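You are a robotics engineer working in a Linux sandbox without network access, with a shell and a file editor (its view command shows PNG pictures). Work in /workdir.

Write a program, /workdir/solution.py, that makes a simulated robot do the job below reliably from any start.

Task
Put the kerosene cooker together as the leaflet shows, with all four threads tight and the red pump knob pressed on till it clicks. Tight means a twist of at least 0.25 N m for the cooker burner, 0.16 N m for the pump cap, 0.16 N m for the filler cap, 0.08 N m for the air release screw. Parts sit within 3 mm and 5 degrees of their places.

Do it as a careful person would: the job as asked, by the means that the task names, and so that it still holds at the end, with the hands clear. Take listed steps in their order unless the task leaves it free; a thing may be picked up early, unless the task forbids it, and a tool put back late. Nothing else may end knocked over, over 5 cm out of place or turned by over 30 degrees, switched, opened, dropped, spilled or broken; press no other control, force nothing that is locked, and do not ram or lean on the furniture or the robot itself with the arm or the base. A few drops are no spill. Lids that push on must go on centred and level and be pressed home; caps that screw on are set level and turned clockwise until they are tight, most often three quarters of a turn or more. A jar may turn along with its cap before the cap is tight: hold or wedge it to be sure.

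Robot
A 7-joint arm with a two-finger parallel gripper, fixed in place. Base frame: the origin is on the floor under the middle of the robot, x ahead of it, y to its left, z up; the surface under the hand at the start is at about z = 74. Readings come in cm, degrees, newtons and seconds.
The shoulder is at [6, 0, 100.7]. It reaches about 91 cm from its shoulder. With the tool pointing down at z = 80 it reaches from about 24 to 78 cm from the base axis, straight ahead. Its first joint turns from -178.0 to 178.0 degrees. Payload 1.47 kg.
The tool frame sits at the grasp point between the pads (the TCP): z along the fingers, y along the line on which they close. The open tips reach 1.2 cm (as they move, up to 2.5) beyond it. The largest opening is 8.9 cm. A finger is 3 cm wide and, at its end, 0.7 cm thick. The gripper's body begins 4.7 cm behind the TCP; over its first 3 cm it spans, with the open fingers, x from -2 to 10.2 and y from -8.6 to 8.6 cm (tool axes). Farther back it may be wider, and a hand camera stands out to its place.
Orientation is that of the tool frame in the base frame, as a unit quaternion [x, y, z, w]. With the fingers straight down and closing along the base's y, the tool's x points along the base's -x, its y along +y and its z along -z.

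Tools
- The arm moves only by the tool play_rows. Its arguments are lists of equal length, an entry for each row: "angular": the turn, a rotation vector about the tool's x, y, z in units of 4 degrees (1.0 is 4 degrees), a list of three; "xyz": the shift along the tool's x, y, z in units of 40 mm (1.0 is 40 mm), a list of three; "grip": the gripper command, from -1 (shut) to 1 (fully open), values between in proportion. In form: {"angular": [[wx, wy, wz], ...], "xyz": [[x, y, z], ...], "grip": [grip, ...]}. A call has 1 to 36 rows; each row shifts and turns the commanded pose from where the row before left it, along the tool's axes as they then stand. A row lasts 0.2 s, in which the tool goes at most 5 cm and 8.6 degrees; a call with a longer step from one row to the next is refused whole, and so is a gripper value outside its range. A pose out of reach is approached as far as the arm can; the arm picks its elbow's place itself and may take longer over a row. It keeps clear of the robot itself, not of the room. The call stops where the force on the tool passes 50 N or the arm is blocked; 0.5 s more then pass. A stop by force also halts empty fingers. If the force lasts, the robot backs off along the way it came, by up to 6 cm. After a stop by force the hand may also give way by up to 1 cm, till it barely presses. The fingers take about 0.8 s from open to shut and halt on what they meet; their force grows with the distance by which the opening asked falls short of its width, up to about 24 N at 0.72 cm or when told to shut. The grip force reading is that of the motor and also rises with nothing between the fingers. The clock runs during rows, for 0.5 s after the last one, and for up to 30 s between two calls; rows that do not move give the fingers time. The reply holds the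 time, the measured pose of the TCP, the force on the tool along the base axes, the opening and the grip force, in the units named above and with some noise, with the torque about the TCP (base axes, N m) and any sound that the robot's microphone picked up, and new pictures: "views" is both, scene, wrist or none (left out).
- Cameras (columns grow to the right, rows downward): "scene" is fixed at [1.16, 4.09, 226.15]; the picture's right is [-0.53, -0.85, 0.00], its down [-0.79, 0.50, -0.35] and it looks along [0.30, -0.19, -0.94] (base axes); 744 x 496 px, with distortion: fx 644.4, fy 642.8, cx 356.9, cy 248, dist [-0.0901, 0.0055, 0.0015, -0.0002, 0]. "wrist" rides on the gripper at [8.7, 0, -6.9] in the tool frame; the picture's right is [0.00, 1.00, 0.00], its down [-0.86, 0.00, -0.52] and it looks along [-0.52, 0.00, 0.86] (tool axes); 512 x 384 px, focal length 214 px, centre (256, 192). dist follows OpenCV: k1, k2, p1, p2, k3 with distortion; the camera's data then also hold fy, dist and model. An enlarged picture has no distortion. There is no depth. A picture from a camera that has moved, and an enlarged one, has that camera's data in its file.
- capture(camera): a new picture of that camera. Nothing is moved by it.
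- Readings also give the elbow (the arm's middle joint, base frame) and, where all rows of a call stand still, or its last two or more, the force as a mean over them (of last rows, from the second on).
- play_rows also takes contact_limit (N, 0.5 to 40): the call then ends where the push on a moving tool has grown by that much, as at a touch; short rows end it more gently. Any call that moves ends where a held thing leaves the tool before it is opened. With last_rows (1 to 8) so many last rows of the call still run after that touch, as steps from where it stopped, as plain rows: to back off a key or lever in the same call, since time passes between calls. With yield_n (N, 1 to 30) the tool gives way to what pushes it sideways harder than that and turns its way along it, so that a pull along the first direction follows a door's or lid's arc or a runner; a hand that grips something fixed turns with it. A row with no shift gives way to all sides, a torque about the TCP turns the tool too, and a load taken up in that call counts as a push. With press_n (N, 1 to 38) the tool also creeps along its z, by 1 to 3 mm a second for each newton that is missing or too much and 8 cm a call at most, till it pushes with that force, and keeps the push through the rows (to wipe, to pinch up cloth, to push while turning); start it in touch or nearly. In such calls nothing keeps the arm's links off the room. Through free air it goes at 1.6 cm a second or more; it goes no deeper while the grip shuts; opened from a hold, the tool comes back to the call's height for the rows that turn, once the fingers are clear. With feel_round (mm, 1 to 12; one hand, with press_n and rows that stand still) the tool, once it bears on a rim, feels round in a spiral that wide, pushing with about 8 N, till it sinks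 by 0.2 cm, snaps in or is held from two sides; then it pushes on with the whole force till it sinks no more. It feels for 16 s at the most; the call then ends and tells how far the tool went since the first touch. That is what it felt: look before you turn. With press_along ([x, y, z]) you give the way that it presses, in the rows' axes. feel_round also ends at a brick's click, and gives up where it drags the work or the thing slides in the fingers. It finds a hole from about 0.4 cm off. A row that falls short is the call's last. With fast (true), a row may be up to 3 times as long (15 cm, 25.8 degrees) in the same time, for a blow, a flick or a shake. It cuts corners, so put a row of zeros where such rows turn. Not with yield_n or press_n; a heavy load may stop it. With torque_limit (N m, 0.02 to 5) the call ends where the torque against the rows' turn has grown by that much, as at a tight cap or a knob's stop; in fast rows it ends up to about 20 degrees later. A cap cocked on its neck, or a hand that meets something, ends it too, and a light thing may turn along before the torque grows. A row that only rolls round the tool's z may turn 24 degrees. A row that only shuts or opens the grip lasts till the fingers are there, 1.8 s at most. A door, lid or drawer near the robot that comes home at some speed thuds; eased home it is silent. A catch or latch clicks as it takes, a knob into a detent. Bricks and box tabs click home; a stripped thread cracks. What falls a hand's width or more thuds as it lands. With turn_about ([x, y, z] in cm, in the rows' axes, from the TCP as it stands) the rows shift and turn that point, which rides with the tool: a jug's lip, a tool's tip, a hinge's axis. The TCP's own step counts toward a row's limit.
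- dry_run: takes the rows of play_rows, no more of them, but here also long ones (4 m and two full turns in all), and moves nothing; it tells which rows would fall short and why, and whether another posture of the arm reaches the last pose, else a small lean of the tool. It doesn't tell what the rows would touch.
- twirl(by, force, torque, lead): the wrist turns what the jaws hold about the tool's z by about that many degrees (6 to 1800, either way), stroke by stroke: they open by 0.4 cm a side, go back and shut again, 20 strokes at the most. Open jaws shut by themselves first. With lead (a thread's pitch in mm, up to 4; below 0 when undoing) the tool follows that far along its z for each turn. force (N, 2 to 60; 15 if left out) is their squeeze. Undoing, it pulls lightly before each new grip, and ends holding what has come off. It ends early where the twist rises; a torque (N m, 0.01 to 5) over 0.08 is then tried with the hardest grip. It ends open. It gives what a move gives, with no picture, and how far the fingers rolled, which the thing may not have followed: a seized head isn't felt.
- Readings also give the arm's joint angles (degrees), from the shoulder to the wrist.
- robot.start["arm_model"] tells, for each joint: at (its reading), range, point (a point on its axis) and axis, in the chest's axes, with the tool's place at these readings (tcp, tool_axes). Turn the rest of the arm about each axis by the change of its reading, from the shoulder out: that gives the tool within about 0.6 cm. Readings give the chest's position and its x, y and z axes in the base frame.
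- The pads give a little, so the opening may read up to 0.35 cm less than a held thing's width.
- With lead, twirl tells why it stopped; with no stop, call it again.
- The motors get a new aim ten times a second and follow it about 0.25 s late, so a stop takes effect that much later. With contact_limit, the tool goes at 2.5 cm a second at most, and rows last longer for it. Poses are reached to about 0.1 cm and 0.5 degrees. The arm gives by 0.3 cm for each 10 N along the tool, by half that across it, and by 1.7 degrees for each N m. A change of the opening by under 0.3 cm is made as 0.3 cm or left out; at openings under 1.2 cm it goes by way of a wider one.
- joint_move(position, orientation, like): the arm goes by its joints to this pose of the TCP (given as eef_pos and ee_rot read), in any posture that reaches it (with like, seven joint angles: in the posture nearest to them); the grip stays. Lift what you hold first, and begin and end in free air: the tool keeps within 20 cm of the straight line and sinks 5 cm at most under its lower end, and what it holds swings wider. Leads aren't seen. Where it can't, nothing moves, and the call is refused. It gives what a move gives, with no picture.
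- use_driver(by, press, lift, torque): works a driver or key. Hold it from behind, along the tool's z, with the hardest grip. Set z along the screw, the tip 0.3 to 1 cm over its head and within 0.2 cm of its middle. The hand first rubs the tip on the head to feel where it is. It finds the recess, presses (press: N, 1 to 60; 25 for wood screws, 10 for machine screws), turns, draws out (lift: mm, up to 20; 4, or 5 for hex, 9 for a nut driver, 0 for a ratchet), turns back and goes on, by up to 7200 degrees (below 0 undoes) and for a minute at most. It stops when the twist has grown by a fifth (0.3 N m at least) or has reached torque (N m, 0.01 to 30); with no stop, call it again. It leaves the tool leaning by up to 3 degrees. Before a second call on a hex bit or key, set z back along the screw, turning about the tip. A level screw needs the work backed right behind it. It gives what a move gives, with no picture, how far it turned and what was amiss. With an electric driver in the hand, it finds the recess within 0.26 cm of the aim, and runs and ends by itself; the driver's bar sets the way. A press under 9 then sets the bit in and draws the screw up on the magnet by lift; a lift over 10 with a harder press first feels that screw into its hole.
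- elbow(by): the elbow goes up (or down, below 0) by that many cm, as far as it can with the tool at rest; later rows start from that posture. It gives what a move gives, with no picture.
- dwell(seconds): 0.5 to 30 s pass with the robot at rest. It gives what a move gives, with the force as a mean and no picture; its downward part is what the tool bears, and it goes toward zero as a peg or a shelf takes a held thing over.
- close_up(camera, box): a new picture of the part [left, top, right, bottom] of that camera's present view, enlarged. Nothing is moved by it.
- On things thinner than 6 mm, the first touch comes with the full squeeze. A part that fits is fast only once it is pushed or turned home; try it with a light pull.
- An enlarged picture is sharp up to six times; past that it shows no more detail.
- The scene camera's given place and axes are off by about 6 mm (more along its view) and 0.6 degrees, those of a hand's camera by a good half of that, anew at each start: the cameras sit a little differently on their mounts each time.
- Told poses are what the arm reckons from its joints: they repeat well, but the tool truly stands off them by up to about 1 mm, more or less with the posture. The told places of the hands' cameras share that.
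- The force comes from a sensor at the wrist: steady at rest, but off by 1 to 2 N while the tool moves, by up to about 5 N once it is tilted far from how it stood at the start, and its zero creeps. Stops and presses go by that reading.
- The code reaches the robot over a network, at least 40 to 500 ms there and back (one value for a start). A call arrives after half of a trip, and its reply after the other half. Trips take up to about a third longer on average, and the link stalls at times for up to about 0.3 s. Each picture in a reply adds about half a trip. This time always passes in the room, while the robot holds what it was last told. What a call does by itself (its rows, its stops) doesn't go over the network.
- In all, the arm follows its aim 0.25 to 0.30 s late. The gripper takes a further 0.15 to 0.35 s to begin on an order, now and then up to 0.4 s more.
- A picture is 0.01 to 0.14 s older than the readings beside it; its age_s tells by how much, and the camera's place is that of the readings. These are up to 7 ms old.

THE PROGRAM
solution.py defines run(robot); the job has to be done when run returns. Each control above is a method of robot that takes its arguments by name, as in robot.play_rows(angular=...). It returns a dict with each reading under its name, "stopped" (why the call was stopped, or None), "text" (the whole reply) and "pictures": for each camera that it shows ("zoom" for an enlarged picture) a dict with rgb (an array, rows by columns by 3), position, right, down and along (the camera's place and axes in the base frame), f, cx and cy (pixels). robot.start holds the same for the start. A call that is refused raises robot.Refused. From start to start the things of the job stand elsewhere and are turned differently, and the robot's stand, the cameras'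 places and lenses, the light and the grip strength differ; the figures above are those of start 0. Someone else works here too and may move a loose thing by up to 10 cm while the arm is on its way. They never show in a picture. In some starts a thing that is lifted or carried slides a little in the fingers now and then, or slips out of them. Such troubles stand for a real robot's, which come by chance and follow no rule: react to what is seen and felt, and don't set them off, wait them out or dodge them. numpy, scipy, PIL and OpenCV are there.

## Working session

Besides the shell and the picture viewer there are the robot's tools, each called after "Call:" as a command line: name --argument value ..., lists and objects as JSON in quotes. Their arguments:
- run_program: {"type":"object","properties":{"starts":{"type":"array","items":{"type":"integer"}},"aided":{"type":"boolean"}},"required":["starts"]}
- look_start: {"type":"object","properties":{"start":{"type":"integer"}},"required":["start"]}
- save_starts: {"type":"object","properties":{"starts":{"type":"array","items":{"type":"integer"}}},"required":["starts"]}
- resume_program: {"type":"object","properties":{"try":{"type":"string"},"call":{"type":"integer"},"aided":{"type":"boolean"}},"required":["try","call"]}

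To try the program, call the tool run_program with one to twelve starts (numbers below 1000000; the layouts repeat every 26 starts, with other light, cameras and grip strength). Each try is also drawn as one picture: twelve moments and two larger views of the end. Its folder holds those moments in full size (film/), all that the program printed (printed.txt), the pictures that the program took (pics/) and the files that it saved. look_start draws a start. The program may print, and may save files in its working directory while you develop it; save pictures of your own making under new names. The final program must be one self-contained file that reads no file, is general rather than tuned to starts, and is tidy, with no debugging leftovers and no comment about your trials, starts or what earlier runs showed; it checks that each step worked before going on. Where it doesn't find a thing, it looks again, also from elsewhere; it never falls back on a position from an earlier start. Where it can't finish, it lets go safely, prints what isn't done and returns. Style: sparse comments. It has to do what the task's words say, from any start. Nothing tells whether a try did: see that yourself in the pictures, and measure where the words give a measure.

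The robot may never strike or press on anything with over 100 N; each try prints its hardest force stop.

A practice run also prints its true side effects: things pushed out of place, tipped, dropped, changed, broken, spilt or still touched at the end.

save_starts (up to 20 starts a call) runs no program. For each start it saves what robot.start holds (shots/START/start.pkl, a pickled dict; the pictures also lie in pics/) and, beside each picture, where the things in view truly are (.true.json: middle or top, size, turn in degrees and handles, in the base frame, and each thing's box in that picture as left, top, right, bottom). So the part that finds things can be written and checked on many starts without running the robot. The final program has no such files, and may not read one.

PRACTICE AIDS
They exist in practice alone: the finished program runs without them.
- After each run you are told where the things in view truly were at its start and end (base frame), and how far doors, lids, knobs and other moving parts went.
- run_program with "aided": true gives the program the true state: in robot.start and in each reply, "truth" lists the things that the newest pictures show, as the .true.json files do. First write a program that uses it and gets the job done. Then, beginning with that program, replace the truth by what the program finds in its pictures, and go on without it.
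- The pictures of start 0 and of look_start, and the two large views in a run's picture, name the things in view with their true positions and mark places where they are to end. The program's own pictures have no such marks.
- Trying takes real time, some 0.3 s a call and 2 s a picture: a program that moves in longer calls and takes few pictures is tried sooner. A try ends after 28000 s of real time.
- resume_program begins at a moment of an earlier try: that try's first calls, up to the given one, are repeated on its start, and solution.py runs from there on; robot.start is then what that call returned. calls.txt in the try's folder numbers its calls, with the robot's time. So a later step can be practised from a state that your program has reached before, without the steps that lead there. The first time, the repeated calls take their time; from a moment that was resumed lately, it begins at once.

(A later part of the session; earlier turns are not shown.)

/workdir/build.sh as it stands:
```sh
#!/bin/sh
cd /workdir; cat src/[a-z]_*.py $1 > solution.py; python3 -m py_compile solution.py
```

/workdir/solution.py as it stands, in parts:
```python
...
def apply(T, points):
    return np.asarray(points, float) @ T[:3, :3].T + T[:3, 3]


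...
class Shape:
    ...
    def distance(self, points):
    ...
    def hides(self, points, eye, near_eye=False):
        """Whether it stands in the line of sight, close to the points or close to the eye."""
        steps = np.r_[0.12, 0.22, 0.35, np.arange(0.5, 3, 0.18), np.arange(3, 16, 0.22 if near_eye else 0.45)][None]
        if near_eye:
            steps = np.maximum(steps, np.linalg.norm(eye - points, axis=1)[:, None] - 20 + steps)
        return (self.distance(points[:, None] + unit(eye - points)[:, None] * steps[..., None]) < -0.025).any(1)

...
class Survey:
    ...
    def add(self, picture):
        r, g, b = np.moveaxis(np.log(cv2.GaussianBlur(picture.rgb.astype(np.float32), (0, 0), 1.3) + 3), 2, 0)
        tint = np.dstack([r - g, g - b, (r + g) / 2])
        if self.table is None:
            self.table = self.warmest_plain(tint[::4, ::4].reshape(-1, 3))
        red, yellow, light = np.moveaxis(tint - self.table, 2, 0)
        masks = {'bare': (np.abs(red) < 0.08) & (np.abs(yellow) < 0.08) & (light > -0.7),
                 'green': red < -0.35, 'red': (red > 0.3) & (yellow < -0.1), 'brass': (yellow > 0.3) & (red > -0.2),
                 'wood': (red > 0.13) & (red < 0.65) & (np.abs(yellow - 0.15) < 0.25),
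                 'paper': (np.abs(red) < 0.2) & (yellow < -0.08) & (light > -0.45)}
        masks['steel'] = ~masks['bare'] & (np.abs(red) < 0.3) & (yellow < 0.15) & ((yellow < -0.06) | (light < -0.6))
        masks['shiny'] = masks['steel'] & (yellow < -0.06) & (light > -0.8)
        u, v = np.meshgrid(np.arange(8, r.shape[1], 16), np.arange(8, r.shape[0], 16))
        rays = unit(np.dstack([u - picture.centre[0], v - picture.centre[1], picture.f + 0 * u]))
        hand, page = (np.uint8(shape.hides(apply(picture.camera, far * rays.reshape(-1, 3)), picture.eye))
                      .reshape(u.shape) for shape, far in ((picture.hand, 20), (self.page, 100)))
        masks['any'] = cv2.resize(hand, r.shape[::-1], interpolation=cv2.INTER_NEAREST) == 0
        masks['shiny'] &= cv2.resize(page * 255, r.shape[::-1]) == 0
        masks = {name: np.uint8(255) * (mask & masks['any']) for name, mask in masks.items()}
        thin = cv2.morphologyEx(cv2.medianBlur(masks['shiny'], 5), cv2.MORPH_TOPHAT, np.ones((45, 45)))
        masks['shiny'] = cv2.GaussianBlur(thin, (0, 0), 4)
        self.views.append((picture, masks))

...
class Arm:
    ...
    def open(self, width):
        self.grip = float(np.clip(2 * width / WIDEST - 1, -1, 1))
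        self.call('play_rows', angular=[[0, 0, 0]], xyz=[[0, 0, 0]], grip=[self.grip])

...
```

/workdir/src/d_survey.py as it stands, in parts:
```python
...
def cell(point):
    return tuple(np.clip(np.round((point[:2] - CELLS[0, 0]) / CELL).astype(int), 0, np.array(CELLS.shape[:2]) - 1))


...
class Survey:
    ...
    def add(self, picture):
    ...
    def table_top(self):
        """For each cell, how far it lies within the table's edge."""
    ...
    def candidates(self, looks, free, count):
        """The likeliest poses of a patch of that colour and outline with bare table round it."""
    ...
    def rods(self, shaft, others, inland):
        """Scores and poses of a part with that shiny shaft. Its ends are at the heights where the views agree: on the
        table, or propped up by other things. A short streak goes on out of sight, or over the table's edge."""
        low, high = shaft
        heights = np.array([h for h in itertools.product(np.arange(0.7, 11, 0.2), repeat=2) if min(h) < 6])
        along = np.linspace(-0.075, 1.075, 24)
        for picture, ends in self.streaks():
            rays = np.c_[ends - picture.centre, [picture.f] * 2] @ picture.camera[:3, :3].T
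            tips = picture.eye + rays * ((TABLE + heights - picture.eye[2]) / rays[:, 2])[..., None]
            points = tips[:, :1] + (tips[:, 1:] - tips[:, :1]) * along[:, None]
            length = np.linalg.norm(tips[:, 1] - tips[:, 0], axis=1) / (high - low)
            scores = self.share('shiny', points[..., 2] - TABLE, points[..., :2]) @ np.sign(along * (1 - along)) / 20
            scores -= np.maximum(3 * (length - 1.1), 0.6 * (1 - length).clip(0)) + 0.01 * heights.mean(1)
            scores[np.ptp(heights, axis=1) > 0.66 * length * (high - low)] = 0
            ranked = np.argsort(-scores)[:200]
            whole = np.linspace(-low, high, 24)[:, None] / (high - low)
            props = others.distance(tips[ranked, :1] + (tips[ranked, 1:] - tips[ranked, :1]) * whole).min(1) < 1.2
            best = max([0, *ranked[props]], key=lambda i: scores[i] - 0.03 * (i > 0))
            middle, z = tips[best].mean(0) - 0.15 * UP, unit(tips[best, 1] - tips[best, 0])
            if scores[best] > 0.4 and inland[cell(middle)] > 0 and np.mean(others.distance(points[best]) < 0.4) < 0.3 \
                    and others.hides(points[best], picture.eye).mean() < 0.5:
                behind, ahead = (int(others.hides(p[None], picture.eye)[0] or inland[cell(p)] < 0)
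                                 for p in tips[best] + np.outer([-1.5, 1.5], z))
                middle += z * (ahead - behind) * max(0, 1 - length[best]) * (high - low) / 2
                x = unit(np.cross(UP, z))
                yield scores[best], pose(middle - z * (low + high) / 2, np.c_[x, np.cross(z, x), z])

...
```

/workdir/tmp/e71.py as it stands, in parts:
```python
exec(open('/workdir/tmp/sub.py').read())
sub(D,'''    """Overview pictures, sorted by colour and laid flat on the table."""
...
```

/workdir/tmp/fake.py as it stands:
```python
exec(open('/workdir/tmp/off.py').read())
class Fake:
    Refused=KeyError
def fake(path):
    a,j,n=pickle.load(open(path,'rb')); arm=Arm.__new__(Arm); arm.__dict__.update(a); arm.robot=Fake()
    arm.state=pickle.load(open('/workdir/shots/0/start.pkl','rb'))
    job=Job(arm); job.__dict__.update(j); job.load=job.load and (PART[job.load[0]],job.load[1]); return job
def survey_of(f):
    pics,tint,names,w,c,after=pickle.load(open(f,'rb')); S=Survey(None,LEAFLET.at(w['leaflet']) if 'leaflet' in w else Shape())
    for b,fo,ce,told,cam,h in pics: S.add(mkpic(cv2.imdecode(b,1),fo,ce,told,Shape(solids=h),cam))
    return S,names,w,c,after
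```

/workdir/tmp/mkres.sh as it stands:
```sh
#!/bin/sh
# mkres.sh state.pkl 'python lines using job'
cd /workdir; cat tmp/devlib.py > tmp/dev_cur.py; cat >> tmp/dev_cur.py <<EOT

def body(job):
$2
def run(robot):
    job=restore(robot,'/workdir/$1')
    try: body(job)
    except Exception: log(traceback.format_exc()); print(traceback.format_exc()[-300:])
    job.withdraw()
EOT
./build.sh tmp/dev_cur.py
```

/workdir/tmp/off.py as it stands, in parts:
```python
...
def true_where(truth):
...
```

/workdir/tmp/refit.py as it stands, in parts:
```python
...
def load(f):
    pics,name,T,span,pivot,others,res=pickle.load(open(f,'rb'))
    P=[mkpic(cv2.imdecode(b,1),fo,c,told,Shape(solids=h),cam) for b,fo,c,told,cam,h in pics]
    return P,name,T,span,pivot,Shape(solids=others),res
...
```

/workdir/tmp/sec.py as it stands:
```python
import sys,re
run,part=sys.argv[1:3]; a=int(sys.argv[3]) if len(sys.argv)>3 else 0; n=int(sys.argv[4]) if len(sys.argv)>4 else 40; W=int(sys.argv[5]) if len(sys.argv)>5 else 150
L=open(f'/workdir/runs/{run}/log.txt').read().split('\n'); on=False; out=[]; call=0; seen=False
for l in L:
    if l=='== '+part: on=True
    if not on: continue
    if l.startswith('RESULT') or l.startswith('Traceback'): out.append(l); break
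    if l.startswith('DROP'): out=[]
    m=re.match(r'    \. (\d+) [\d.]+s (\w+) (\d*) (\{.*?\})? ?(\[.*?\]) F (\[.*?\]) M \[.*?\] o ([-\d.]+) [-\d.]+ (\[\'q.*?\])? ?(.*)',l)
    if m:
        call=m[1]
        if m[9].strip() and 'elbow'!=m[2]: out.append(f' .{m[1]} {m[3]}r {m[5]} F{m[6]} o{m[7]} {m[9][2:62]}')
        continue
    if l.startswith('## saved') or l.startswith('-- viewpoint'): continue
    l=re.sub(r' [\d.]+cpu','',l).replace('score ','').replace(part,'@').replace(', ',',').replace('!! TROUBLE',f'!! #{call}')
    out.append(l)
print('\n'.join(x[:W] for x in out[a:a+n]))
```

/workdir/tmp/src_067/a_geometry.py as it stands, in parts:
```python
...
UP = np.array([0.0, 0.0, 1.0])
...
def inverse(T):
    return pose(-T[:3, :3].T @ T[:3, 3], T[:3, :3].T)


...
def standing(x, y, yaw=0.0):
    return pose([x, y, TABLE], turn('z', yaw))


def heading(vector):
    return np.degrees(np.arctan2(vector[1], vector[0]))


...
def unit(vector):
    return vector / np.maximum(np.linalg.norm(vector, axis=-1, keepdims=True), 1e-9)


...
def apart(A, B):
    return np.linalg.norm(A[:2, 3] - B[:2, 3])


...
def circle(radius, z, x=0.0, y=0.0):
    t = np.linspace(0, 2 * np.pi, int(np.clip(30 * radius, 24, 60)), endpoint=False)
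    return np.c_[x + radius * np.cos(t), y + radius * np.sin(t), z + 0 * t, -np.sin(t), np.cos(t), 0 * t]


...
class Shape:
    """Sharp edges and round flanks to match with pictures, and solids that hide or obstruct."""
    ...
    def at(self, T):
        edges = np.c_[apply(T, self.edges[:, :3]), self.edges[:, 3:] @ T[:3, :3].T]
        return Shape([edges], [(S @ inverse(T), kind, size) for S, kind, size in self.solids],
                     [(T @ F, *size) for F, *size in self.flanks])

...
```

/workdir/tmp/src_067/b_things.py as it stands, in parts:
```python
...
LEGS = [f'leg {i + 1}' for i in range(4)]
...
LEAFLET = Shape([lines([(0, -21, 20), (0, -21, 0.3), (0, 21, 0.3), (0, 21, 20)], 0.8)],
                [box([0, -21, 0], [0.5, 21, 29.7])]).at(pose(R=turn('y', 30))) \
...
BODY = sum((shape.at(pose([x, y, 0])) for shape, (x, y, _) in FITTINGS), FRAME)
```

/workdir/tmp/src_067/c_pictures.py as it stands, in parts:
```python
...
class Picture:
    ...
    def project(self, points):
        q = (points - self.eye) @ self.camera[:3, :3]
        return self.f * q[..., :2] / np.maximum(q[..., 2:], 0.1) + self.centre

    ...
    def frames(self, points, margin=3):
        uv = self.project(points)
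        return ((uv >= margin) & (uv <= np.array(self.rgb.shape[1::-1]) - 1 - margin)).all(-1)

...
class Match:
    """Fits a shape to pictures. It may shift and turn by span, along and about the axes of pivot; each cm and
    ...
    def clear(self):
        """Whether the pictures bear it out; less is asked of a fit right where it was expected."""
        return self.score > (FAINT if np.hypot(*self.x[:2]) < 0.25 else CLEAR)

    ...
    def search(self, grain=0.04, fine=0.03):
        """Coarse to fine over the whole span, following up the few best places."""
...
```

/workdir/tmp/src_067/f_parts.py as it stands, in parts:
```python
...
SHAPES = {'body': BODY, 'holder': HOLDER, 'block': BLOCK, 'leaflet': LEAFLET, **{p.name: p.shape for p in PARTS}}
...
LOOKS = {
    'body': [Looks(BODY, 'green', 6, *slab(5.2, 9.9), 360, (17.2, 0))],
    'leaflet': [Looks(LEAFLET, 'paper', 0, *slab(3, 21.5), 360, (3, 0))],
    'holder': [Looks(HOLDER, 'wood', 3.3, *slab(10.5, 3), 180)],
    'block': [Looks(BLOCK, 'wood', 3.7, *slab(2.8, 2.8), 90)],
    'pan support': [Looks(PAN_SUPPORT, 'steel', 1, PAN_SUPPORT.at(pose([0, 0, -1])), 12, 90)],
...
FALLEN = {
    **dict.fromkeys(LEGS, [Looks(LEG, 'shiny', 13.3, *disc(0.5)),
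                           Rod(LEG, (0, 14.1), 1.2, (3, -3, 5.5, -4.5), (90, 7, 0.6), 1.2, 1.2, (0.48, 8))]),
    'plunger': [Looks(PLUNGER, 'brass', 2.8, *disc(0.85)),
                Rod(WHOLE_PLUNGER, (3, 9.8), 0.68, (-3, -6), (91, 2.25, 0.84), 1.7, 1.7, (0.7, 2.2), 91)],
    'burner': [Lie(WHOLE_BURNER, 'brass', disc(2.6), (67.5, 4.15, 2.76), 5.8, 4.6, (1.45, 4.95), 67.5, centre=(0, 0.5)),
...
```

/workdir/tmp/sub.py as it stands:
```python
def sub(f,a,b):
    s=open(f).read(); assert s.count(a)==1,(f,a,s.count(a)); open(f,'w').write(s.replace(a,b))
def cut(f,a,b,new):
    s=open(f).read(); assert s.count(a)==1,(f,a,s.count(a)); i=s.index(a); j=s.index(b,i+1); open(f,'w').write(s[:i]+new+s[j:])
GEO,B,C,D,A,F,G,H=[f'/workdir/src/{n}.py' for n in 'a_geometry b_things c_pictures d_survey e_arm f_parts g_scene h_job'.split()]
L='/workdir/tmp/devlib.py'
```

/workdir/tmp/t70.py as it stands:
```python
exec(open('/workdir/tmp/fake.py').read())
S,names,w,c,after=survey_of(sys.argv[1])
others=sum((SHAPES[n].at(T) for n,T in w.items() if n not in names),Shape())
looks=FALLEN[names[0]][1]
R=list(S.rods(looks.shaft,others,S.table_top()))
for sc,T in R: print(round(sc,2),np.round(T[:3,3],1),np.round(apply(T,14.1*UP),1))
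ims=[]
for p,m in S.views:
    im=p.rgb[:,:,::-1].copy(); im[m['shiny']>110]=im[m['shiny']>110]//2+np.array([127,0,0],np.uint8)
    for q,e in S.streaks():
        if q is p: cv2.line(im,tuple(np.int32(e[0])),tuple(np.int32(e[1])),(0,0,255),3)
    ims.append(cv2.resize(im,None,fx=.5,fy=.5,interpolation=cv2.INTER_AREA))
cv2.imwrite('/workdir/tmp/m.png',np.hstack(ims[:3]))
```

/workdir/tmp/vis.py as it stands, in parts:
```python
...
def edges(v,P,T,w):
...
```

```bash
cd /workdir && cat > tmp/e72.py <<'E'
exec(open('/workdir/tmp/sub.py').read())
cut(D,"        hand, page = (np.uint8(","        masks = {name: np.uint8(255)",'''        hand = picture.hand.hides(apply(picture.camera, 20 * rays.reshape(-1, 3)), picture.eye).reshape(u.shape)
        page = self.page.distance(apply(picture.camera, rays[:, :, None] * np.arange(10, 100)[:, None])).min(2) < 0.6
        masks['any'] = cv2.resize(np.uint8(~hand), r.shape[::-1], interpolation=cv2.INTER_NEAREST) > 0
        masks['shiny'] &= cv2.resize(np.uint8(page), r.shape[::-1]) == 0
''')
E
python3 tmp/e72.py; ./build.sh; awk 'length>120' solution.py; time (for f in 067_start61/n1018 067_start62/n0297 067_start62/n0405 067_start63/n0249 063_start169/n0098; do echo $f; python3 tmp/t70.py runs/${f}_1.pkl; done);  python3 tmp/sec.py 067_start65 "leg 4" 20 22 125
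```

```text
067_start61/n1018
0.68 [66.2 34.  74.6] [52.6 37.6 74.6]
0.61 [66.4 34.1 74.6] [52.7 37.4 74.6]
0.61 [17.9 25.2 74.6] [ 7.3 34.6 74.6]
0.7 [66.3 33.9 74.6] [52.7 37.5 74.6]
067_start62/n0297
067_start62/n0405
067_start63/n0249
0.63 [17.8 44.3 74.6] [10.3 32.4 74.6]
0.63 [18.  44.2 74.6] [10.2 32.5 74.6]
0.64 [17.9 44.3 74.6] [10.3 32.4 74.6]
063_start169/n0098
0.49 [ 57.8 -23.6  74.6] [ 47.4 -30.8  80.9]
0.49 [ 57.9 -23.7  74.6] [ 46.8 -31.7  77.8]
0.51 [ 57.8 -23.6  74.6] [ 47.1 -32.4  77.2]
  fit 60 leg 1 0.71 n 116 x [0.01,-0.01] at [54.34,2.67,74.0]
 .737 11r [47.33, -24.21, 96.48] F[-0.4, -0.2, 0.5] o0.0 stopped in row 11: the held thing left the tool; the command
@: the @ is not where it was
!! #739 the @ is not where it was
  fit 61 leg 1 0.09 n 205 x [0.43,-0.28] at [47.72,-24.61,75.2]
-- note 772 missing [] {'@': [51.9,-28.8,153,98]}
-- free_spot @ [-6.1,-56.7]
-- plan @ ((0,0),[-24.0,54.0,77.0,88.0,-8.0,-0.0])
 .795 1r [55.39, -22.37, 77.99] F[-0.75, 0.05, 3.47] o0.0 stopped in row 1: the held thing left the tool; the commande
@: the @ is not where it was
!! #796 the @ is not where it was
-- note 822 missing ['@'] {}
-- note 865 missing ['@'] {}
-- note 906 missing [] {'@': [54.3,-27.6,162,122]}
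-- free_spot @ [-6.1,-56.7]
-- plan @ ((0,0),[-22.0,55.0,80.0,95.0,-32.0,-0.0])
@: the @ is not where it was
!! #924 the @ is not where it was
-- note 950 missing [] {'@': [79.0,-23.3,-57,69]}
-- free_spot @ [-6.1,-56.7]
-- plan @ ((0,-4.5),[-24.0,70.0,80.0,62.0,-21.0,-14.0])
@: the @ is not where it was
real	0m11.884s
user	0m11.857s
sys	0m1.083s
```

```bash
cd /workdir && python3 tmp/t70.py runs/067_start62/n0297_1.pkl; python3 - <<'E'
import cv2
cv2.imwrite('/workdir/tmp/m.png',cv2.imread('/workdir/tmp/m.png')[:230])
exec(open('/workdir/tmp/fake.py').read())
S,names,w,c,after=survey_of('runs/067_start62/n0297_1.pkl')
print(w['leaflet'][:3,3],heading(w['leaflet'][:3,0]), standing(53.5,67.8,-45+90)@[-7.4,0,0,1])
E
```

```text
[48.92428838 63.03398432 74.        ] 45.06242083389844 [48.26740982 62.56740982 74.          1.        ]
```

View /workdir/tmp/m.png

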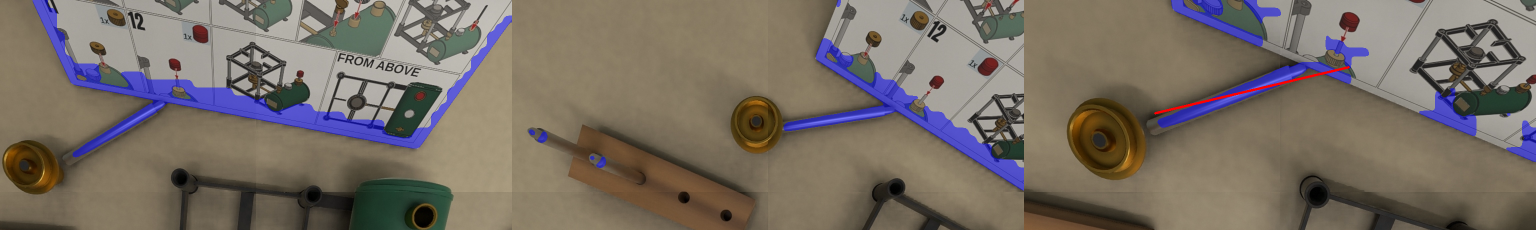

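```bash
cd /workdir && cat > tmp/e73.py <<'E'
exec(open('/workdir/tmp/sub.py').read())
cut(D,"        hand = picture.hand.hides(","        self.views.append(",'''        hand = picture.hand.hides(apply(picture.camera, 20 * rays.reshape(-1, 3)), picture.eye).reshape(u.shape)
        page = self.page.distance(apply(picture.camera, rays[:, :, None] * np.arange(10, 100)[:, None])).min(2)
        masks['any'] = cv2.resize(np.uint8(~hand), r.shape[::-1], interpolation=cv2.INTER_NEAREST) > 0
        masks = {name: np.uint8(255) * (mask & masks['any']) for name, mask in masks.items()}
        thin = cv2.morphologyEx(cv2.medianBlur(masks['shiny'], 5), cv2.MORPH_TOPHAT, np.ones((45, 45)))
        masks['shiny'] = cv2.GaussianBlur(thin * (cv2.resize(page, r.shape[::-1]) > 1.8), (0, 0), 4)
''')
E
python3 tmp/e73.py; ./build.sh; awk 'length>120' solution.py; for f in 067_start61/n1018 067_start62/n0405 067_start62/n0297; do echo $f; python3 tmp/t70.py runs/${f}_1.pkl; done; grep -n "def distance" -A14 src/a_geometry.py
cat > tmp/t73.py <<'E'
exec(open('/workdir/tmp/fake.py').read())
for d in sorted(glob.glob('runs/067_start*'))+sorted(glob.glob('runs/056_start*')):
    st=d.split('start')[1]; a,j,n=pickle.load(open(sorted(glob.glob(d+'/s0*.pkl'))[0],'rb'))
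    import json
    tr=[t for f in glob.glob(f'shots/{int(st)%26}/pics/*.true.json') for t in (lambda x:x if isinstance(x,list) else x.get('things',x))(json.load(open(f))) if t['name']=='leaflet']
    if tr and 'leaflet' in j['where']:
        T=true_where(tr[:1])['leaflet']; E=inverse(T)@j['where']['leaflet']; print(st,np.round(E[:2,3],1),round(heading(E[:3,0])),end=' | ')
E
python3 tmp/t73.py
```

```text
067_start61/n1018
0.68 [66.2 34.  74.6] [52.6 37.6 74.6]
0.61 [66.4 34.1 74.6] [52.7 37.4 74.6]
0.61 [17.9 25.2 74.6] [ 7.3 34.6 74.6]
0.7 [66.3 33.9 74.6] [52.7 37.5 74.6]
067_start62/n0405
0.56 [41.3 66.1 77.6] [27.5 68.8 78.9]
0.76 [25.1 68.2 79.6] [38.3 68.1 74.5]
0.42 [30.  77.8 74.6] [40.  67.9 74.6]
0.74 [62.4 46.1 74.5] [52.4 56.  74.5]
067_start62/n0297
0.55 [54.4 54.  74.6] [64.4 44.1 74.6]
0.43 [43.2 65.1 74.6] [53.1 55.1 74.6]
0.43 [41.6 66.9 74.6] [27.9 70.2 74.6]
0.43 [29.4 78.8 74.6] [39.4 68.8 74.6]
0.48 [43.9 64.2 74.6] [53.9 54.3 74.6]
0.43 [40.4 65.8 78.3] [26.9 69.6 76.8]
0.56 [29.9 78.2 74.6] [39.8 68.2 74.6]
146:    def distance(self, points):
147-        nearest = np.full(np.shape(points)[:-1], np.inf)
148-        for S, kind, size in self.solids:
149-            q = apply(S, points)
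150-            if kind == 'box':
151-                d = np.abs(q) - size
152-            else:
153-                r = np.hypot(q[..., 0], q[..., 1])
154-                d = np.stack([np.maximum(size[0] - r, r - size[1]), np.abs(q[..., 2]) - size[2]], -1)
155-            nearest = np.minimum(nearest, np.linalg.norm(np.maximum(d, 0), axis=-1) + np.minimum(d.max(-1), 0))
156-        return nearest
157-
158-    def hides(self, points, eye, near_eye=False):
159-        """Whether it stands in the line of sight, close to the points or close to the eye."""
160-        steps = np.r_[0.12, 0.22, 0.35, np.arange(0.5, 3, 0.18), np.arange(3, 16, 0.22 if near_eye else 0.45)][None]
```

```bash
cd /workdir && cat > tmp/t74.py <<'E'
exec(open('/workdir/tmp/fake.py').read())
ims=[]
for f in sorted(glob.glob('runs/067_start*/n*_1[34].pkl')):
    S,names,w,c,after=survey_of(f); T=after.get('leaflet')
    if T is None: print(f,'none'); continue
    p=min((p for p,_ in S.views),key=lambda p:apart(p.camera,T))
    im=p.rgb[:,:,::-1].copy()
    for u in p.project(apply(T,LEAFLET.edges[:,:3])): cv2.circle(im,tuple(np.round(u).astype(int)),5,(0,0,255),-1)
    ims.append(cv2.resize(im[:640],None,fx=.36,fy=.36,interpolation=cv2.INTER_AREA))
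cv2.imwrite('tmp/m.png',np.vstack([np.hstack(ims[:4]),np.hstack(ims[4:8])]))
E
python3 tmp/t74.py
```

```text
(no output)
```

View /workdir/tmp/m.png

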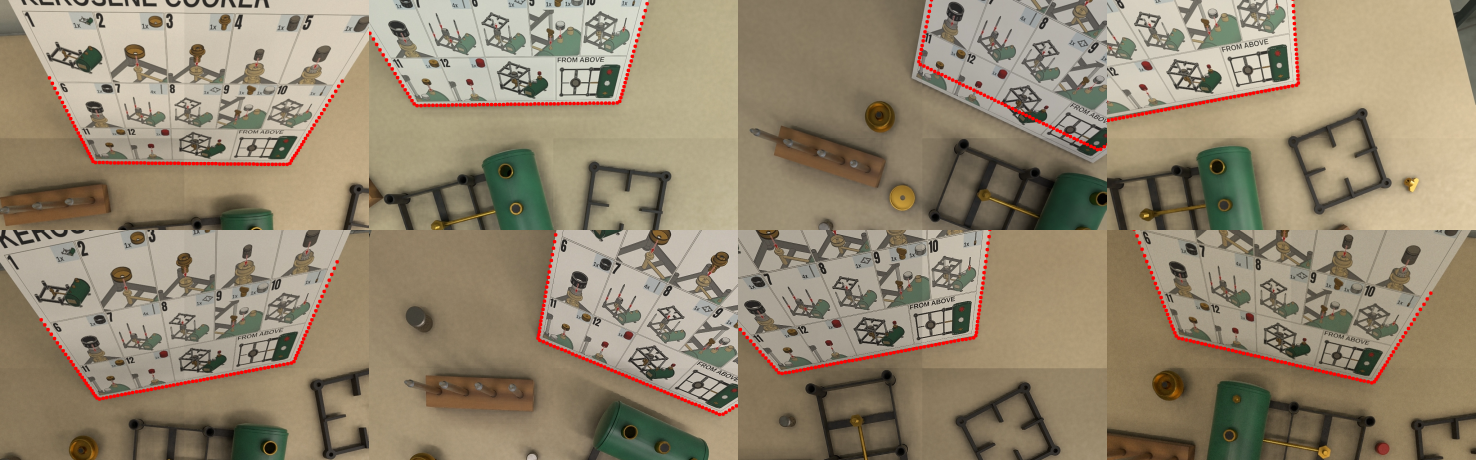

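```bash
cd /workdir && cat > tmp/t73.py <<'E'
exec(open('/workdir/tmp/fake.py').read())
import collections
by=collections.defaultdict(list)
for f in sorted(glob.glob('runs/0[3-6]*_start*/n00*_1[34].pkl')):
    after=pickle.load(open(f,'rb'))[5]; st=int(f.split('start')[1].split('/')[0])
    by[st%26].append((f,after.get('leaflet')))
for k,v in sorted(by.items()):
    Ts=[T for _,T in v if T is not None]
    ref=min(Ts,key=lambda T:T[:3,3]@Ts[0][:3,0])
    bad=[(f.split('/')[1],None if T is None else np.round((inverse(ref)@T)[:2,3],1).tolist()) for f,T in v if T is None or apart(T,ref)>1]
    print(k,len(v),bad or '',end=' | ')
E
python3 tmp/t73.py; cat > tmp/t75.py <<'E'
exec(open('/workdir/tmp/fake.py').read())
S,names,w,c,after=survey_of(glob.glob('runs/067_start62/n00*_1[34].pkl')[0])
looks=LOOKS['leaflet'][0]; others=BODY.at(w['body']); inland=S.table_top(); ref=after['leaflet']
for fit,T in S.candidates(looks,(inland>3)*1.0,6):
    near = sorted([p for p, _ in S.views if p.frames(T[:3, 3])], key=lambda p: apart(p.camera, T))
    m=Match(near[:3], looks.shape, T @ looks.offset, looks.span, T, others).search(0.14, 0.04)
    print(round(fit,2),np.round((inverse(ref)@T@looks.offset)[:2,3],1),round(heading((inverse(ref)@T)[:3,0])),'->',round(m.score,2),m.count,np.round((inverse(ref)@m.pose)[:2,3],1))
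E
echo; python3 tmp/t75.py
```

```text
0 4  | 1 4  | 2 2  | 3 3  | 4 3  | 5 2  | 6 3  | 7 4  | 8 4  | 9 4  | 10 4 [('067_start62', [3.4, -0.1])] | 11 3  | 12 4  | 13 4  | 14 4  | 15 4  | 16 3 [('047_start146', [0.6, -8.9])] | 17 3  | 18 2  | 19 3  | 20 3  | 21 5  | 22 2  | 23 2  | 24 4  | 25 2  | 
0.9 [-2.7  0.5] -1 -> 0.83 43 [-3.3  0. ]
0.9 [3.3 0.4] 179 -> 0.44 47 [ 5.6 -0.1]
0.83 [3.6 4.7] 179 -> 0.39 50 [3.  1.7]
0.83 [-2.4  4.8] -1 -> 0.47 35 [0.8 1.7]
0.77 [ 3.6 -5.9] -178 -> 0.36 57 [ 5.6 -8.2]
0.72 [-3.3 -5.5] -4 -> 0.42 53 [-3.2 -8.7]
```

```bash
cd /workdir && sed -i 's/r.shape\[::-1\]) > 1.8)/r.shape[::-1]) > 1)/' src/d_survey.py && cat > tmp/t76.py <<'E'
exec(open('/workdir/tmp/fake.py').read())
g=dict(globals()); exec(open('tmp/src_061/d_survey.py').read(),g)
cases=[]
for d in sorted(glob.glob('runs/04[45]_start*')+glob.glob('runs/05[16]_start*')+glob.glob('runs/067_start*')):
    drop=None
    for l in open(d+'/log.txt'):
        m=re.match(r'DROP (leg \d|plunger) tilt (\d+).* at (\[.*?\])',l)
        if l.startswith('DROP'): drop=(m[1],np.array(eval(m[3]))) if m and int(m[2])>45 else None
        m=re.match(r'-- note (\d+) missing',l)
        if m and drop and drop[0] in l: cases.append((f'{d}/n{int(m[1]):04d}_1.pkl',*drop)); drop=None
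n=[0,0,0]
for f,name,c in cases[int(sys.argv[1])::2]:
    S,names,w,_,after=survey_of(f)
    O=g['Survey']()
    for p,_ in S.views: O.add(p)
    others=sum((SHAPES[k].at(T) for k,T in w.items() if k not in names),Shape())
    looks=FALLEN[name][1]; top=S.table_top(); e=[]
    for s in (O,S):
        R=[(sc*max(.5,1-np.linalg.norm(T[:2,3]-w[name][:2,3])/40),T) for sc,T in s.rods(looks.shaft,others,top)]
        T=max(R,key=lambda r:r[0])[1] if R else None
        e.append(99 if T is None else min(np.linalg.norm(apply(T,z*UP)-c) for z in ((7,) if name in LEGS else (4.9,7.9))))
    n[0]+=1; n[1]+=e[0]<1.5; n[2]+=e[1]<1.5
    if abs(e[0]-e[1])>0.5: print(f[5:],name,np.round(e,1),flush=True)
print('cases, old good, new good',n)
E
(python3 tmp/t76.py 0 > tmp/o1.txt 2>&1 &  python3 tmp/t76.py 1 > tmp/o2.txt 2>&1; wait) ; cat tmp/o1.txt tmp/o2.txt
```

```text
045_start1/n0386_1.pkl leg 3 [1. 2.]
051_start47/n0127_1.pkl leg 1 [21.1  2.5]
051_start50/n0169_1.pkl leg 2 [1.1 2.1]
056_start5/n0585_1.pkl leg 3 [1.  0.2]
067_start61/n1018_1.pkl plunger [30.6  0.4]
cases, old good, new good [67, np.int64(60), np.int64(59)]
044_start13/n1119_1.pkl leg 2 [2.1 0.1]
045_start13/n0669_1.pkl leg 3 [0.1 0.8]
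051_start50/n0108_1.pkl leg 1 [0.2 3.1]
056_start47/n0287_1.pkl leg 2 [2.8 2.1]
067_start61/n0708_1.pkl leg 3 [0.9 1.6]
067_start67/n0131_1.pkl leg 1 [0.2 0.9]
cases, old good, new good [66, np.int64(59), np.int64(58)]
```

```bash
cd /workdir && cat > tmp/t77.py <<'E'
exec(open('/workdir/tmp/fake.py').read())
src=open('src/d_survey.py').read().replace("                x = unit(np.cross(UP, z))\n","                x = unit(np.cross(UP, z)); INFO.append((scores[best],length[best],ahead-behind,tips[best].mean(0),z,inland[cell(tips[best].mean(0))]))\n")
INFO=[]; exec(src)
exec(open('tmp/t76.py').read().split("cases=[]")[1].split("n=[0,0,0]")[0].join(["cases=[]",""]))
cases.append(('runs/063_start169/n0098_1.pkl','leg 4',np.array([52.2,-27.9,75.3])))
cases.append(('runs/067_start63/n0249_1.pkl','leg 1',np.array([14.1,38.4,74.6])))
for f,name,c in cases[int(sys.argv[1])::2]:
    if name not in LEGS: continue
    S,names,w,_,after=survey_of(f)
    others=sum((SHAPES[k].at(T) for k,T in w.items() if k not in names),Shape())
    INFO.clear(); list(S.rods(FALLEN[name][1].shaft,others,S.table_top()))
    for sc,l,s,m,z,i in INFO:
        if s and l<0.95 and np.linalg.norm(m-c)<7: print(f'{l:.2f} need {s*(c-m)@z:.1f} get {(1-l)*7:.1f} sc {sc:.2f}',f[5:22],flush=True)
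E
(python3 tmp/t77.py 0 > tmp/o1.txt 2>&1 &  python3 tmp/t77.py 1 > tmp/o2.txt 2>&1; wait) ; cat tmp/o1.txt tmp/o2.txt | sort -n
```

```text
0.36 need -0.7 get 4.5 sc 0.41 044_start13/n1119
0.41 need 4.2 get 4.2 sc 0.47 051_start140/n028
0.44 need 3.5 get 3.9 sc 0.49 063_start169/n009
0.45 need 3.9 get 3.9 sc 0.51 063_start169/n009
0.46 need 3.9 get 3.8 sc 0.50 051_start140/n028
0.47 need 3.8 get 3.7 sc 0.42 051_start47/n0127
0.49 need 3.6 get 3.5 sc 0.49 063_start169/n009
0.53 need 3.3 get 3.3 sc 0.40 051_start47/n0127
0.58 need 2.8 get 3.0 sc 0.59 056_start47/n0287
0.60 need 2.7 get 2.8 sc 0.59 056_start47/n0287
0.61 need 2.6 get 2.7 sc 0.63 067_start63/n0249
0.61 need 2.7 get 2.8 sc 0.63 067_start63/n0249
0.61 need 2.8 get 2.7 sc 0.58 044_start13/n1337
0.63 need 2.5 get 2.6 sc 0.57 044_start12/n0381
0.69 need 2.3 get 2.2 sc 0.65 044_start12/n0381
0.71 need 2.1 get 2.0 sc 0.75 044_start13/n1119
0.73 need 1.9 get 1.9 sc 0.68 056_start5/n0585_
0.75 need 1.7 get 1.8 sc 0.71 044_start1/n1646_
0.77 need -1.6 get 1.6 sc 0.78 051_start50/n0108
0.78 need -1.8 get 1.5 sc 0.68 051_start50/n0169
0.80 need -1.6 get 1.4 sc 0.71 067_start61/n0708
0.80 need -1.7 get 1.4 sc 0.63 045_start1/n0386_
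0.81 need -1.4 get 1.3 sc 0.77 051_start32/n0492
0.83 need 1.1 get 1.2 sc 0.69 056_start5/n0585_
0.85 need -1.0 get 1.0 sc 0.70 045_start1/n0386_
0.86 need -0.8 get 1.0 sc 0.72 056_start26/n0307
0.86 need -1.1 get 1.0 sc 0.76 067_start61/n0708
0.86 need -1.2 get 1.0 sc 0.75 051_start50/n0169
0.87 need -0.8 get 0.9 sc 0.70 045_start1/n0386_
0.88 need 0.8 get 0.8 sc 0.87 045_start13/n0669
0.89 need -0.9 get 0.8 sc 0.76 051_start50/n0169
0.89 need -0.9 get 0.8 sc 0.78 067_start61/n0708
0.89 need 0.8 get 0.8 sc 0.71 067_start65/n0406
0.89 need 0.9 get 0.8 sc 0.84 067_start67/n0131
0.90 need 0.6 get 0.7 sc 0.65 045_start15/n0520
0.90 need 0.7 get 0.7 sc 0.86 045_start13/n0669
0.91 need 0.5 get 0.6 sc 0.85 044_start14/n1779
0.91 need 0.8 get 0.6 sc 0.84 056_start26/n0307
0.92 need 0.4 get 0.6 sc 0.78 045_start8/n0119_
0.92 need 0.5 get 0.5 sc 0.88 067_start66/n0121
0.92 need 0.6 get 0.5 sc 0.84 044_start14/n1779
0.92 need 0.6 get 0.6 sc 0.82 045_start3/n0314_
0.92 need 0.6 get 0.6 sc 0.83 044_start14/n1779
0.93 need 0.5 get 0.5 sc 0.88 067_start66/n0121
0.93 need 0.6 get 0.5 sc 0.68 045_start15/n0520
0.94 need 0.2 get 0.4 sc 0.82 045_start8/n0119_
0.94 need 0.3 get 0.4 sc 0.87 045_start14/n0137
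0.94 need 0.4 get 0.4 sc 0.64 067_start63/n0249
0.94 need 0.5 get 0.4 sc 0.77 067_start60/n0191
0.94 need 0.6 get 0.4 sc 0.74 056_start6/n0143_
0.94 need 0.6 get 0.4 sc 0.82 056_start6/n0143_
0.95 need 0.2 get 0.4 sc 0.88 045_start14/n0137
0.95 need 0.4 get 0.4 sc 0.89 067_start66/n0121
```

```bash
cd /workdir && cat > tmp/e74.py <<'E'
exec(open('/workdir/tmp/sub.py').read())
cut(D,"                behind, ahead = (int(","                x = unit(np.cross(UP, z))",'''                if length[best] < 0.75:
                    behind, ahead = (int(others.hides(p[None], picture.eye)[0] or inland[cell(p)] < 0)
                                     for p in tips[best] + np.outer([-1.5, 1.5], z))
                    middle += z * (ahead - behind) * (1 - length[best]) * (high - low) / 2
''')
E
python3 tmp/e74.py; ls runs/067_start61/s09*.pkl runs/067_start63/s02*.pkl; grep -n "DROP plunger" -A3 runs/067_start61/log.txt | cut -c1-100; grep -c capture runs/067_start61/calls.txt; tmp/mkres.sh runs/067_start61/s0984.pkl "    job.recover(Lost('plunger')); job.do(PART['plunger'])"
```

```text
runs/067_start61/s0935.pkl
runs/067_start61/s0964.pkl
runs/067_start61/s0985.pkl
runs/067_start63/s0223.pkl
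772:DROP plunger tilt 91 cz 0.8 gap 10.3 went 15 at [58.5, 36.2, 74.8] inbody [32.0, 5.0]
773-plunger: the plunger is not where it was
774-!! TROUBLE the plunger is not where it was
775-## saved trouble 985
5
```

Call:
resume_program --try "067_start61" --call 984

```text
start 61: the program crashed; ended at 1457 s after 0 calls; force stops 0; side effects: none; picture: runs/068_start61/film.png
truly, at the start (base frame, cm): kerosene cooker body middle [34.4, 46.4, 80.1], turned -35.0 degrees; spirit cup middle [-9.4, 63.8, 74.7], turned 150.0 degrees; inner burner cap middle [12.3, 42.5, 75.2], turned -149.0 degrees; outer burner cap middle [-1.1, 54.7, 75.6], turned 158.0 degrees; wind ring middle [5.1, 47.4, 75.3], turned -157.0 degrees; cooker leg middle [7.2, 72.3, 81.6], turned -16.0 degrees; cooker leg middle [12.3, 70.8, 81.6], turned -16.0 degrees; cooker leg middle [17.4, 69.3, 81.6], turned -16.0 degrees; cooker leg middle [22.5, 67.8, 81.6], turned -16.0 degrees; pan support middle [56.4, 23.8, 75.0], turned 123.0 degrees; pump plunger middle [40.6, 15.4, 79.5], turned -34.0 degrees; cooker burner middle [17.5, 39.0, 76.9], turned 135.0 degrees; pump cap middle [53.8, 7.0, 74.7], turned 147.0 degrees; pump knob middle [29.5, 19.6, 75.0], turned -68.0 degrees; filler cap middle [24.2, 25.2, 74.8], turned 35.0 degrees; air release screw middle [47.4, 5.6, 74.7], turned -160.0 degrees
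truly, at the end (base frame, cm): kerosene cooker body middle [34.4, 46.4, 80.1], turned -35.0 degrees; spirit cup middle [-9.4, 63.8, 74.7], turned 150.0 degrees; inner burner cap middle [12.3, 42.5, 75.2], turned -149.0 degrees; outer burner cap middle [-1.1, 54.7, 75.6], turned 158.0 degrees; wind ring middle [5.1, 47.4, 75.3], turned -157.0 degrees; cooker leg middle [39.3, 52.1, 82.2], turned -42.0 degrees; cooker leg middle [30.8, 39.8, 82.2], turned 42.0 degrees; cooker leg middle [27.0, 60.6, 82.2], turned -35.0 degrees; cooker leg middle [18.4, 48.3, 82.2], turned 103.0 degrees; pan support middle [28.9, 50.2, 89.0], turned 146.0 degrees; pump plunger middle [58.5, 36.2, 74.8], turned 77.0 degrees; cooker burner middle [17.5, 39.0, 76.9], turned 135.0 degrees; pump cap middle [53.8, 7.0, 74.7], turned 147.0 degrees; pump knob middle [29.5, 19.6, 75.0], turned -68.0 degrees; filler cap middle [24.2, 25.2, 74.8], turned 35.0 degrees; air release screw middle [47.4, 5.6, 74.7], turned -160.0 degrees
Traceback (most recent call last):
  File "solution.py", line 1983, in run
    job=restore(robot,'/workdir/runs/067_start61/s0984.pkl')
  File "solution.py", line 1935, in restore
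    a,j,NCALL[0]=pickle.load(open(path,'rb')); arm=Arm.__new__(Arm); arm.__dict__.update(a); arm.robot=Counted(robot); arm.state=robot.start
                             ~~~~^^^^^^^^^^^
FileNotFoundError: [Errno 2] No such file or directory: '/workdir/runs/067_start61/s0984.pkl'
```

```bash
cd /workdir && tmp/mkres.sh runs/067_start61/s0985.pkl "    job.recover(Lost('plunger')); job.do(PART['plunger'])"
```

```text
(no output)
```

Call:
resume_program --try "067_start61" --call 984

```text
start 61: the program ran to its end; ended at 1675 s after 147 calls; force stops 0; side effects: none; picture: runs/069_start61/film.png
truly, at the start (base frame, cm): kerosene cooker body middle [34.4, 46.4, 80.1], turned -35.0 degrees; spirit cup middle [-9.4, 63.8, 74.7], turned 150.0 degrees; inner burner cap middle [12.3, 42.5, 75.2], turned -149.0 degrees; outer burner cap middle [-1.1, 54.7, 75.6], turned 158.0 degrees; wind ring middle [5.1, 47.4, 75.3], turned -157.0 degrees; cooker leg middle [7.2, 72.3, 81.6], turned -16.0 degrees; cooker leg middle [12.3, 70.8, 81.6], turned -16.0 degrees; cooker leg middle [17.4, 69.3, 81.6], turned -16.0 degrees; cooker leg middle [22.5, 67.8, 81.6], turned -16.0 degrees; pan support middle [56.4, 23.8, 75.0], turned 123.0 degrees; pump plunger middle [40.6, 15.4, 79.5], turned -34.0 degrees; cooker burner middle [17.5, 39.0, 76.9], turned 135.0 degrees; pump cap middle [53.8, 7.0, 74.7], turned 147.0 degrees; pump knob middle [29.5, 19.6, 75.0], turned -68.0 degrees; filler cap middle [24.2, 25.2, 74.8], turned 35.0 degrees; air release screw middle [47.4, 5.6, 74.7], turned -160.0 degrees
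truly, at the end (base frame, cm): kerosene cooker body middle [34.4, 46.4, 80.1], turned -35.0 degrees; spirit cup middle [-9.4, 63.8, 74.7], turned 150.0 degrees; inner burner cap middle [12.3, 42.5, 75.2], turned -149.0 degrees; outer burner cap middle [-1.1, 54.7, 75.6], turned 158.0 degrees; wind ring middle [5.1, 47.4, 75.3], turned -157.0 degrees; cooker leg middle [39.3, 52.1, 82.2], turned -42.0 degrees; cooker leg middle [30.8, 39.8, 82.2], turned 42.0 degrees; cooker leg middle [27.0, 60.6, 82.2], turned -35.0 degrees; cooker leg middle [18.4, 48.3, 82.2], turned 103.0 degrees; pan support middle [28.9, 50.2, 89.0], turned 146.0 degrees; pump plunger middle [46.4, 45.3, 84.9], turned -73.0 degrees; cooker burner middle [17.5, 39.0, 76.9], turned 135.0 degrees; pump cap middle [53.8, 7.0, 74.7], turned 147.0 degrees; pump knob middle [29.5, 19.6, 75.0], turned -68.0 degrees; filler cap middle [24.2, 25.2, 74.8], turned 35.0 degrees; air release screw middle [47.4, 5.6, 74.7], turned -160.0 degrees
```

```bash
cd /workdir && ./build.sh && awk 'length>120' solution.py; python3 tmp/unused.py; grep -c "dev only\|pickle\|LOG" solution.py; cp -r src tmp/src_070; cp solution.py tmp/final_070.py; diff -r tmp/src_061 src | grep '^>'
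```

```text
attr only stored set()
0
>     """Overview pictures, sorted by colour and laid flat on the table. The print on the page is not taken for metal."""
>     def __init__(self, table=None, page=Shape()):
>         self.views, self.table, self.page = [], table, page
>         hand = picture.hand.hides(apply(picture.camera, 20 * rays.reshape(-1, 3)), picture.eye).reshape(u.shape)
>         page = self.page.distance(apply(picture.camera, rays[:, :, None] * np.arange(10, 100)[:, None])).min(2)
>         masks['any'] = cv2.resize(np.uint8(~hand), r.shape[::-1], interpolation=cv2.INTER_NEAREST) > 0
>         masks['shiny'] = cv2.GaussianBlur(thin * (cv2.resize(page, r.shape[::-1]) > 1), (0, 0), 4)
>         table, or propped up by other things. A short streak goes on out of sight, or over the table's edge."""
>                 if length[best] < 0.75:
>                     behind, ahead = (int(others.hides(p[None], picture.eye)[0] or inland[cell(p)] < 0)
>                                      for p in tips[best] + np.outer([-1.5, 1.5], z))
>                     middle += z * (ahead - behind) * (1 - length[best]) * (high - low) / 2
>     lies; skew is the angle by which the shutting fingers swing it round."""
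>     def __init__(self, width, low, point=(0, 0), sides=None, rest=np.eye(4), leans=LEANS, play=PLAY, skew=0):
>         pivot = inverse(rest) @ pose([*point, 0])
>         self.swing = pivot @ pose(R=turn('z', skew)) @ inverse(pivot)
>     carried by that shaft's width, at the places along; from afar, a hand that leans out pinches it askew."""
>         self.shaft, self.pinches = shaft, []
>             self.pinches += [Grip(width, 0.12, (0, place), (90, -90), self.rest, (22, 34, 42), 4, skew)
>                              for skew in (45, -45)]
>             repeats = [here @ grip.swing @ pose(R=turn('z', a)) for a in range(0, 360, step)]
>                     worth -= abs(lean) / 12 + abs(grip.point[1]) / 5 + 2 * abs(PLAY - grip.play) + aslant / 2
>     def survey(self):
>         return Survey(self.tint, LEAFLET.at(self.where['leaflet']) if 'leaflet' in self.where else Shape())
> 
>         survey, first = self.survey(), self.arm.present()[0]
>             survey = self.survey()
>         self.grasp = inverse(pose(arm.pose[:3, 3], square)) @ self.where[part.name] @ grip.swing
>         far = isinstance(lie, Rod) and self.arm.polar(here @ pose(part.height / 2 * UP))[1] > 72
>         spot = self.free_spot(part, 90 * np.sign(askew) * (symmetry == 360 and abs(askew) > (90 if far else 135)))
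>         self.pick(part, *self.plan(part, part.carries(here) + (lie.pinches if far else []), spot, symmetry))
>         """Looks from two sides at how a part stands or lies; gives whether it is there, and no other in its stead."""
>         return best.score > CLEAR and self.scenery(part.name).distance(apply(best.pose, half)) > 0
>         for _ in range(4):
```

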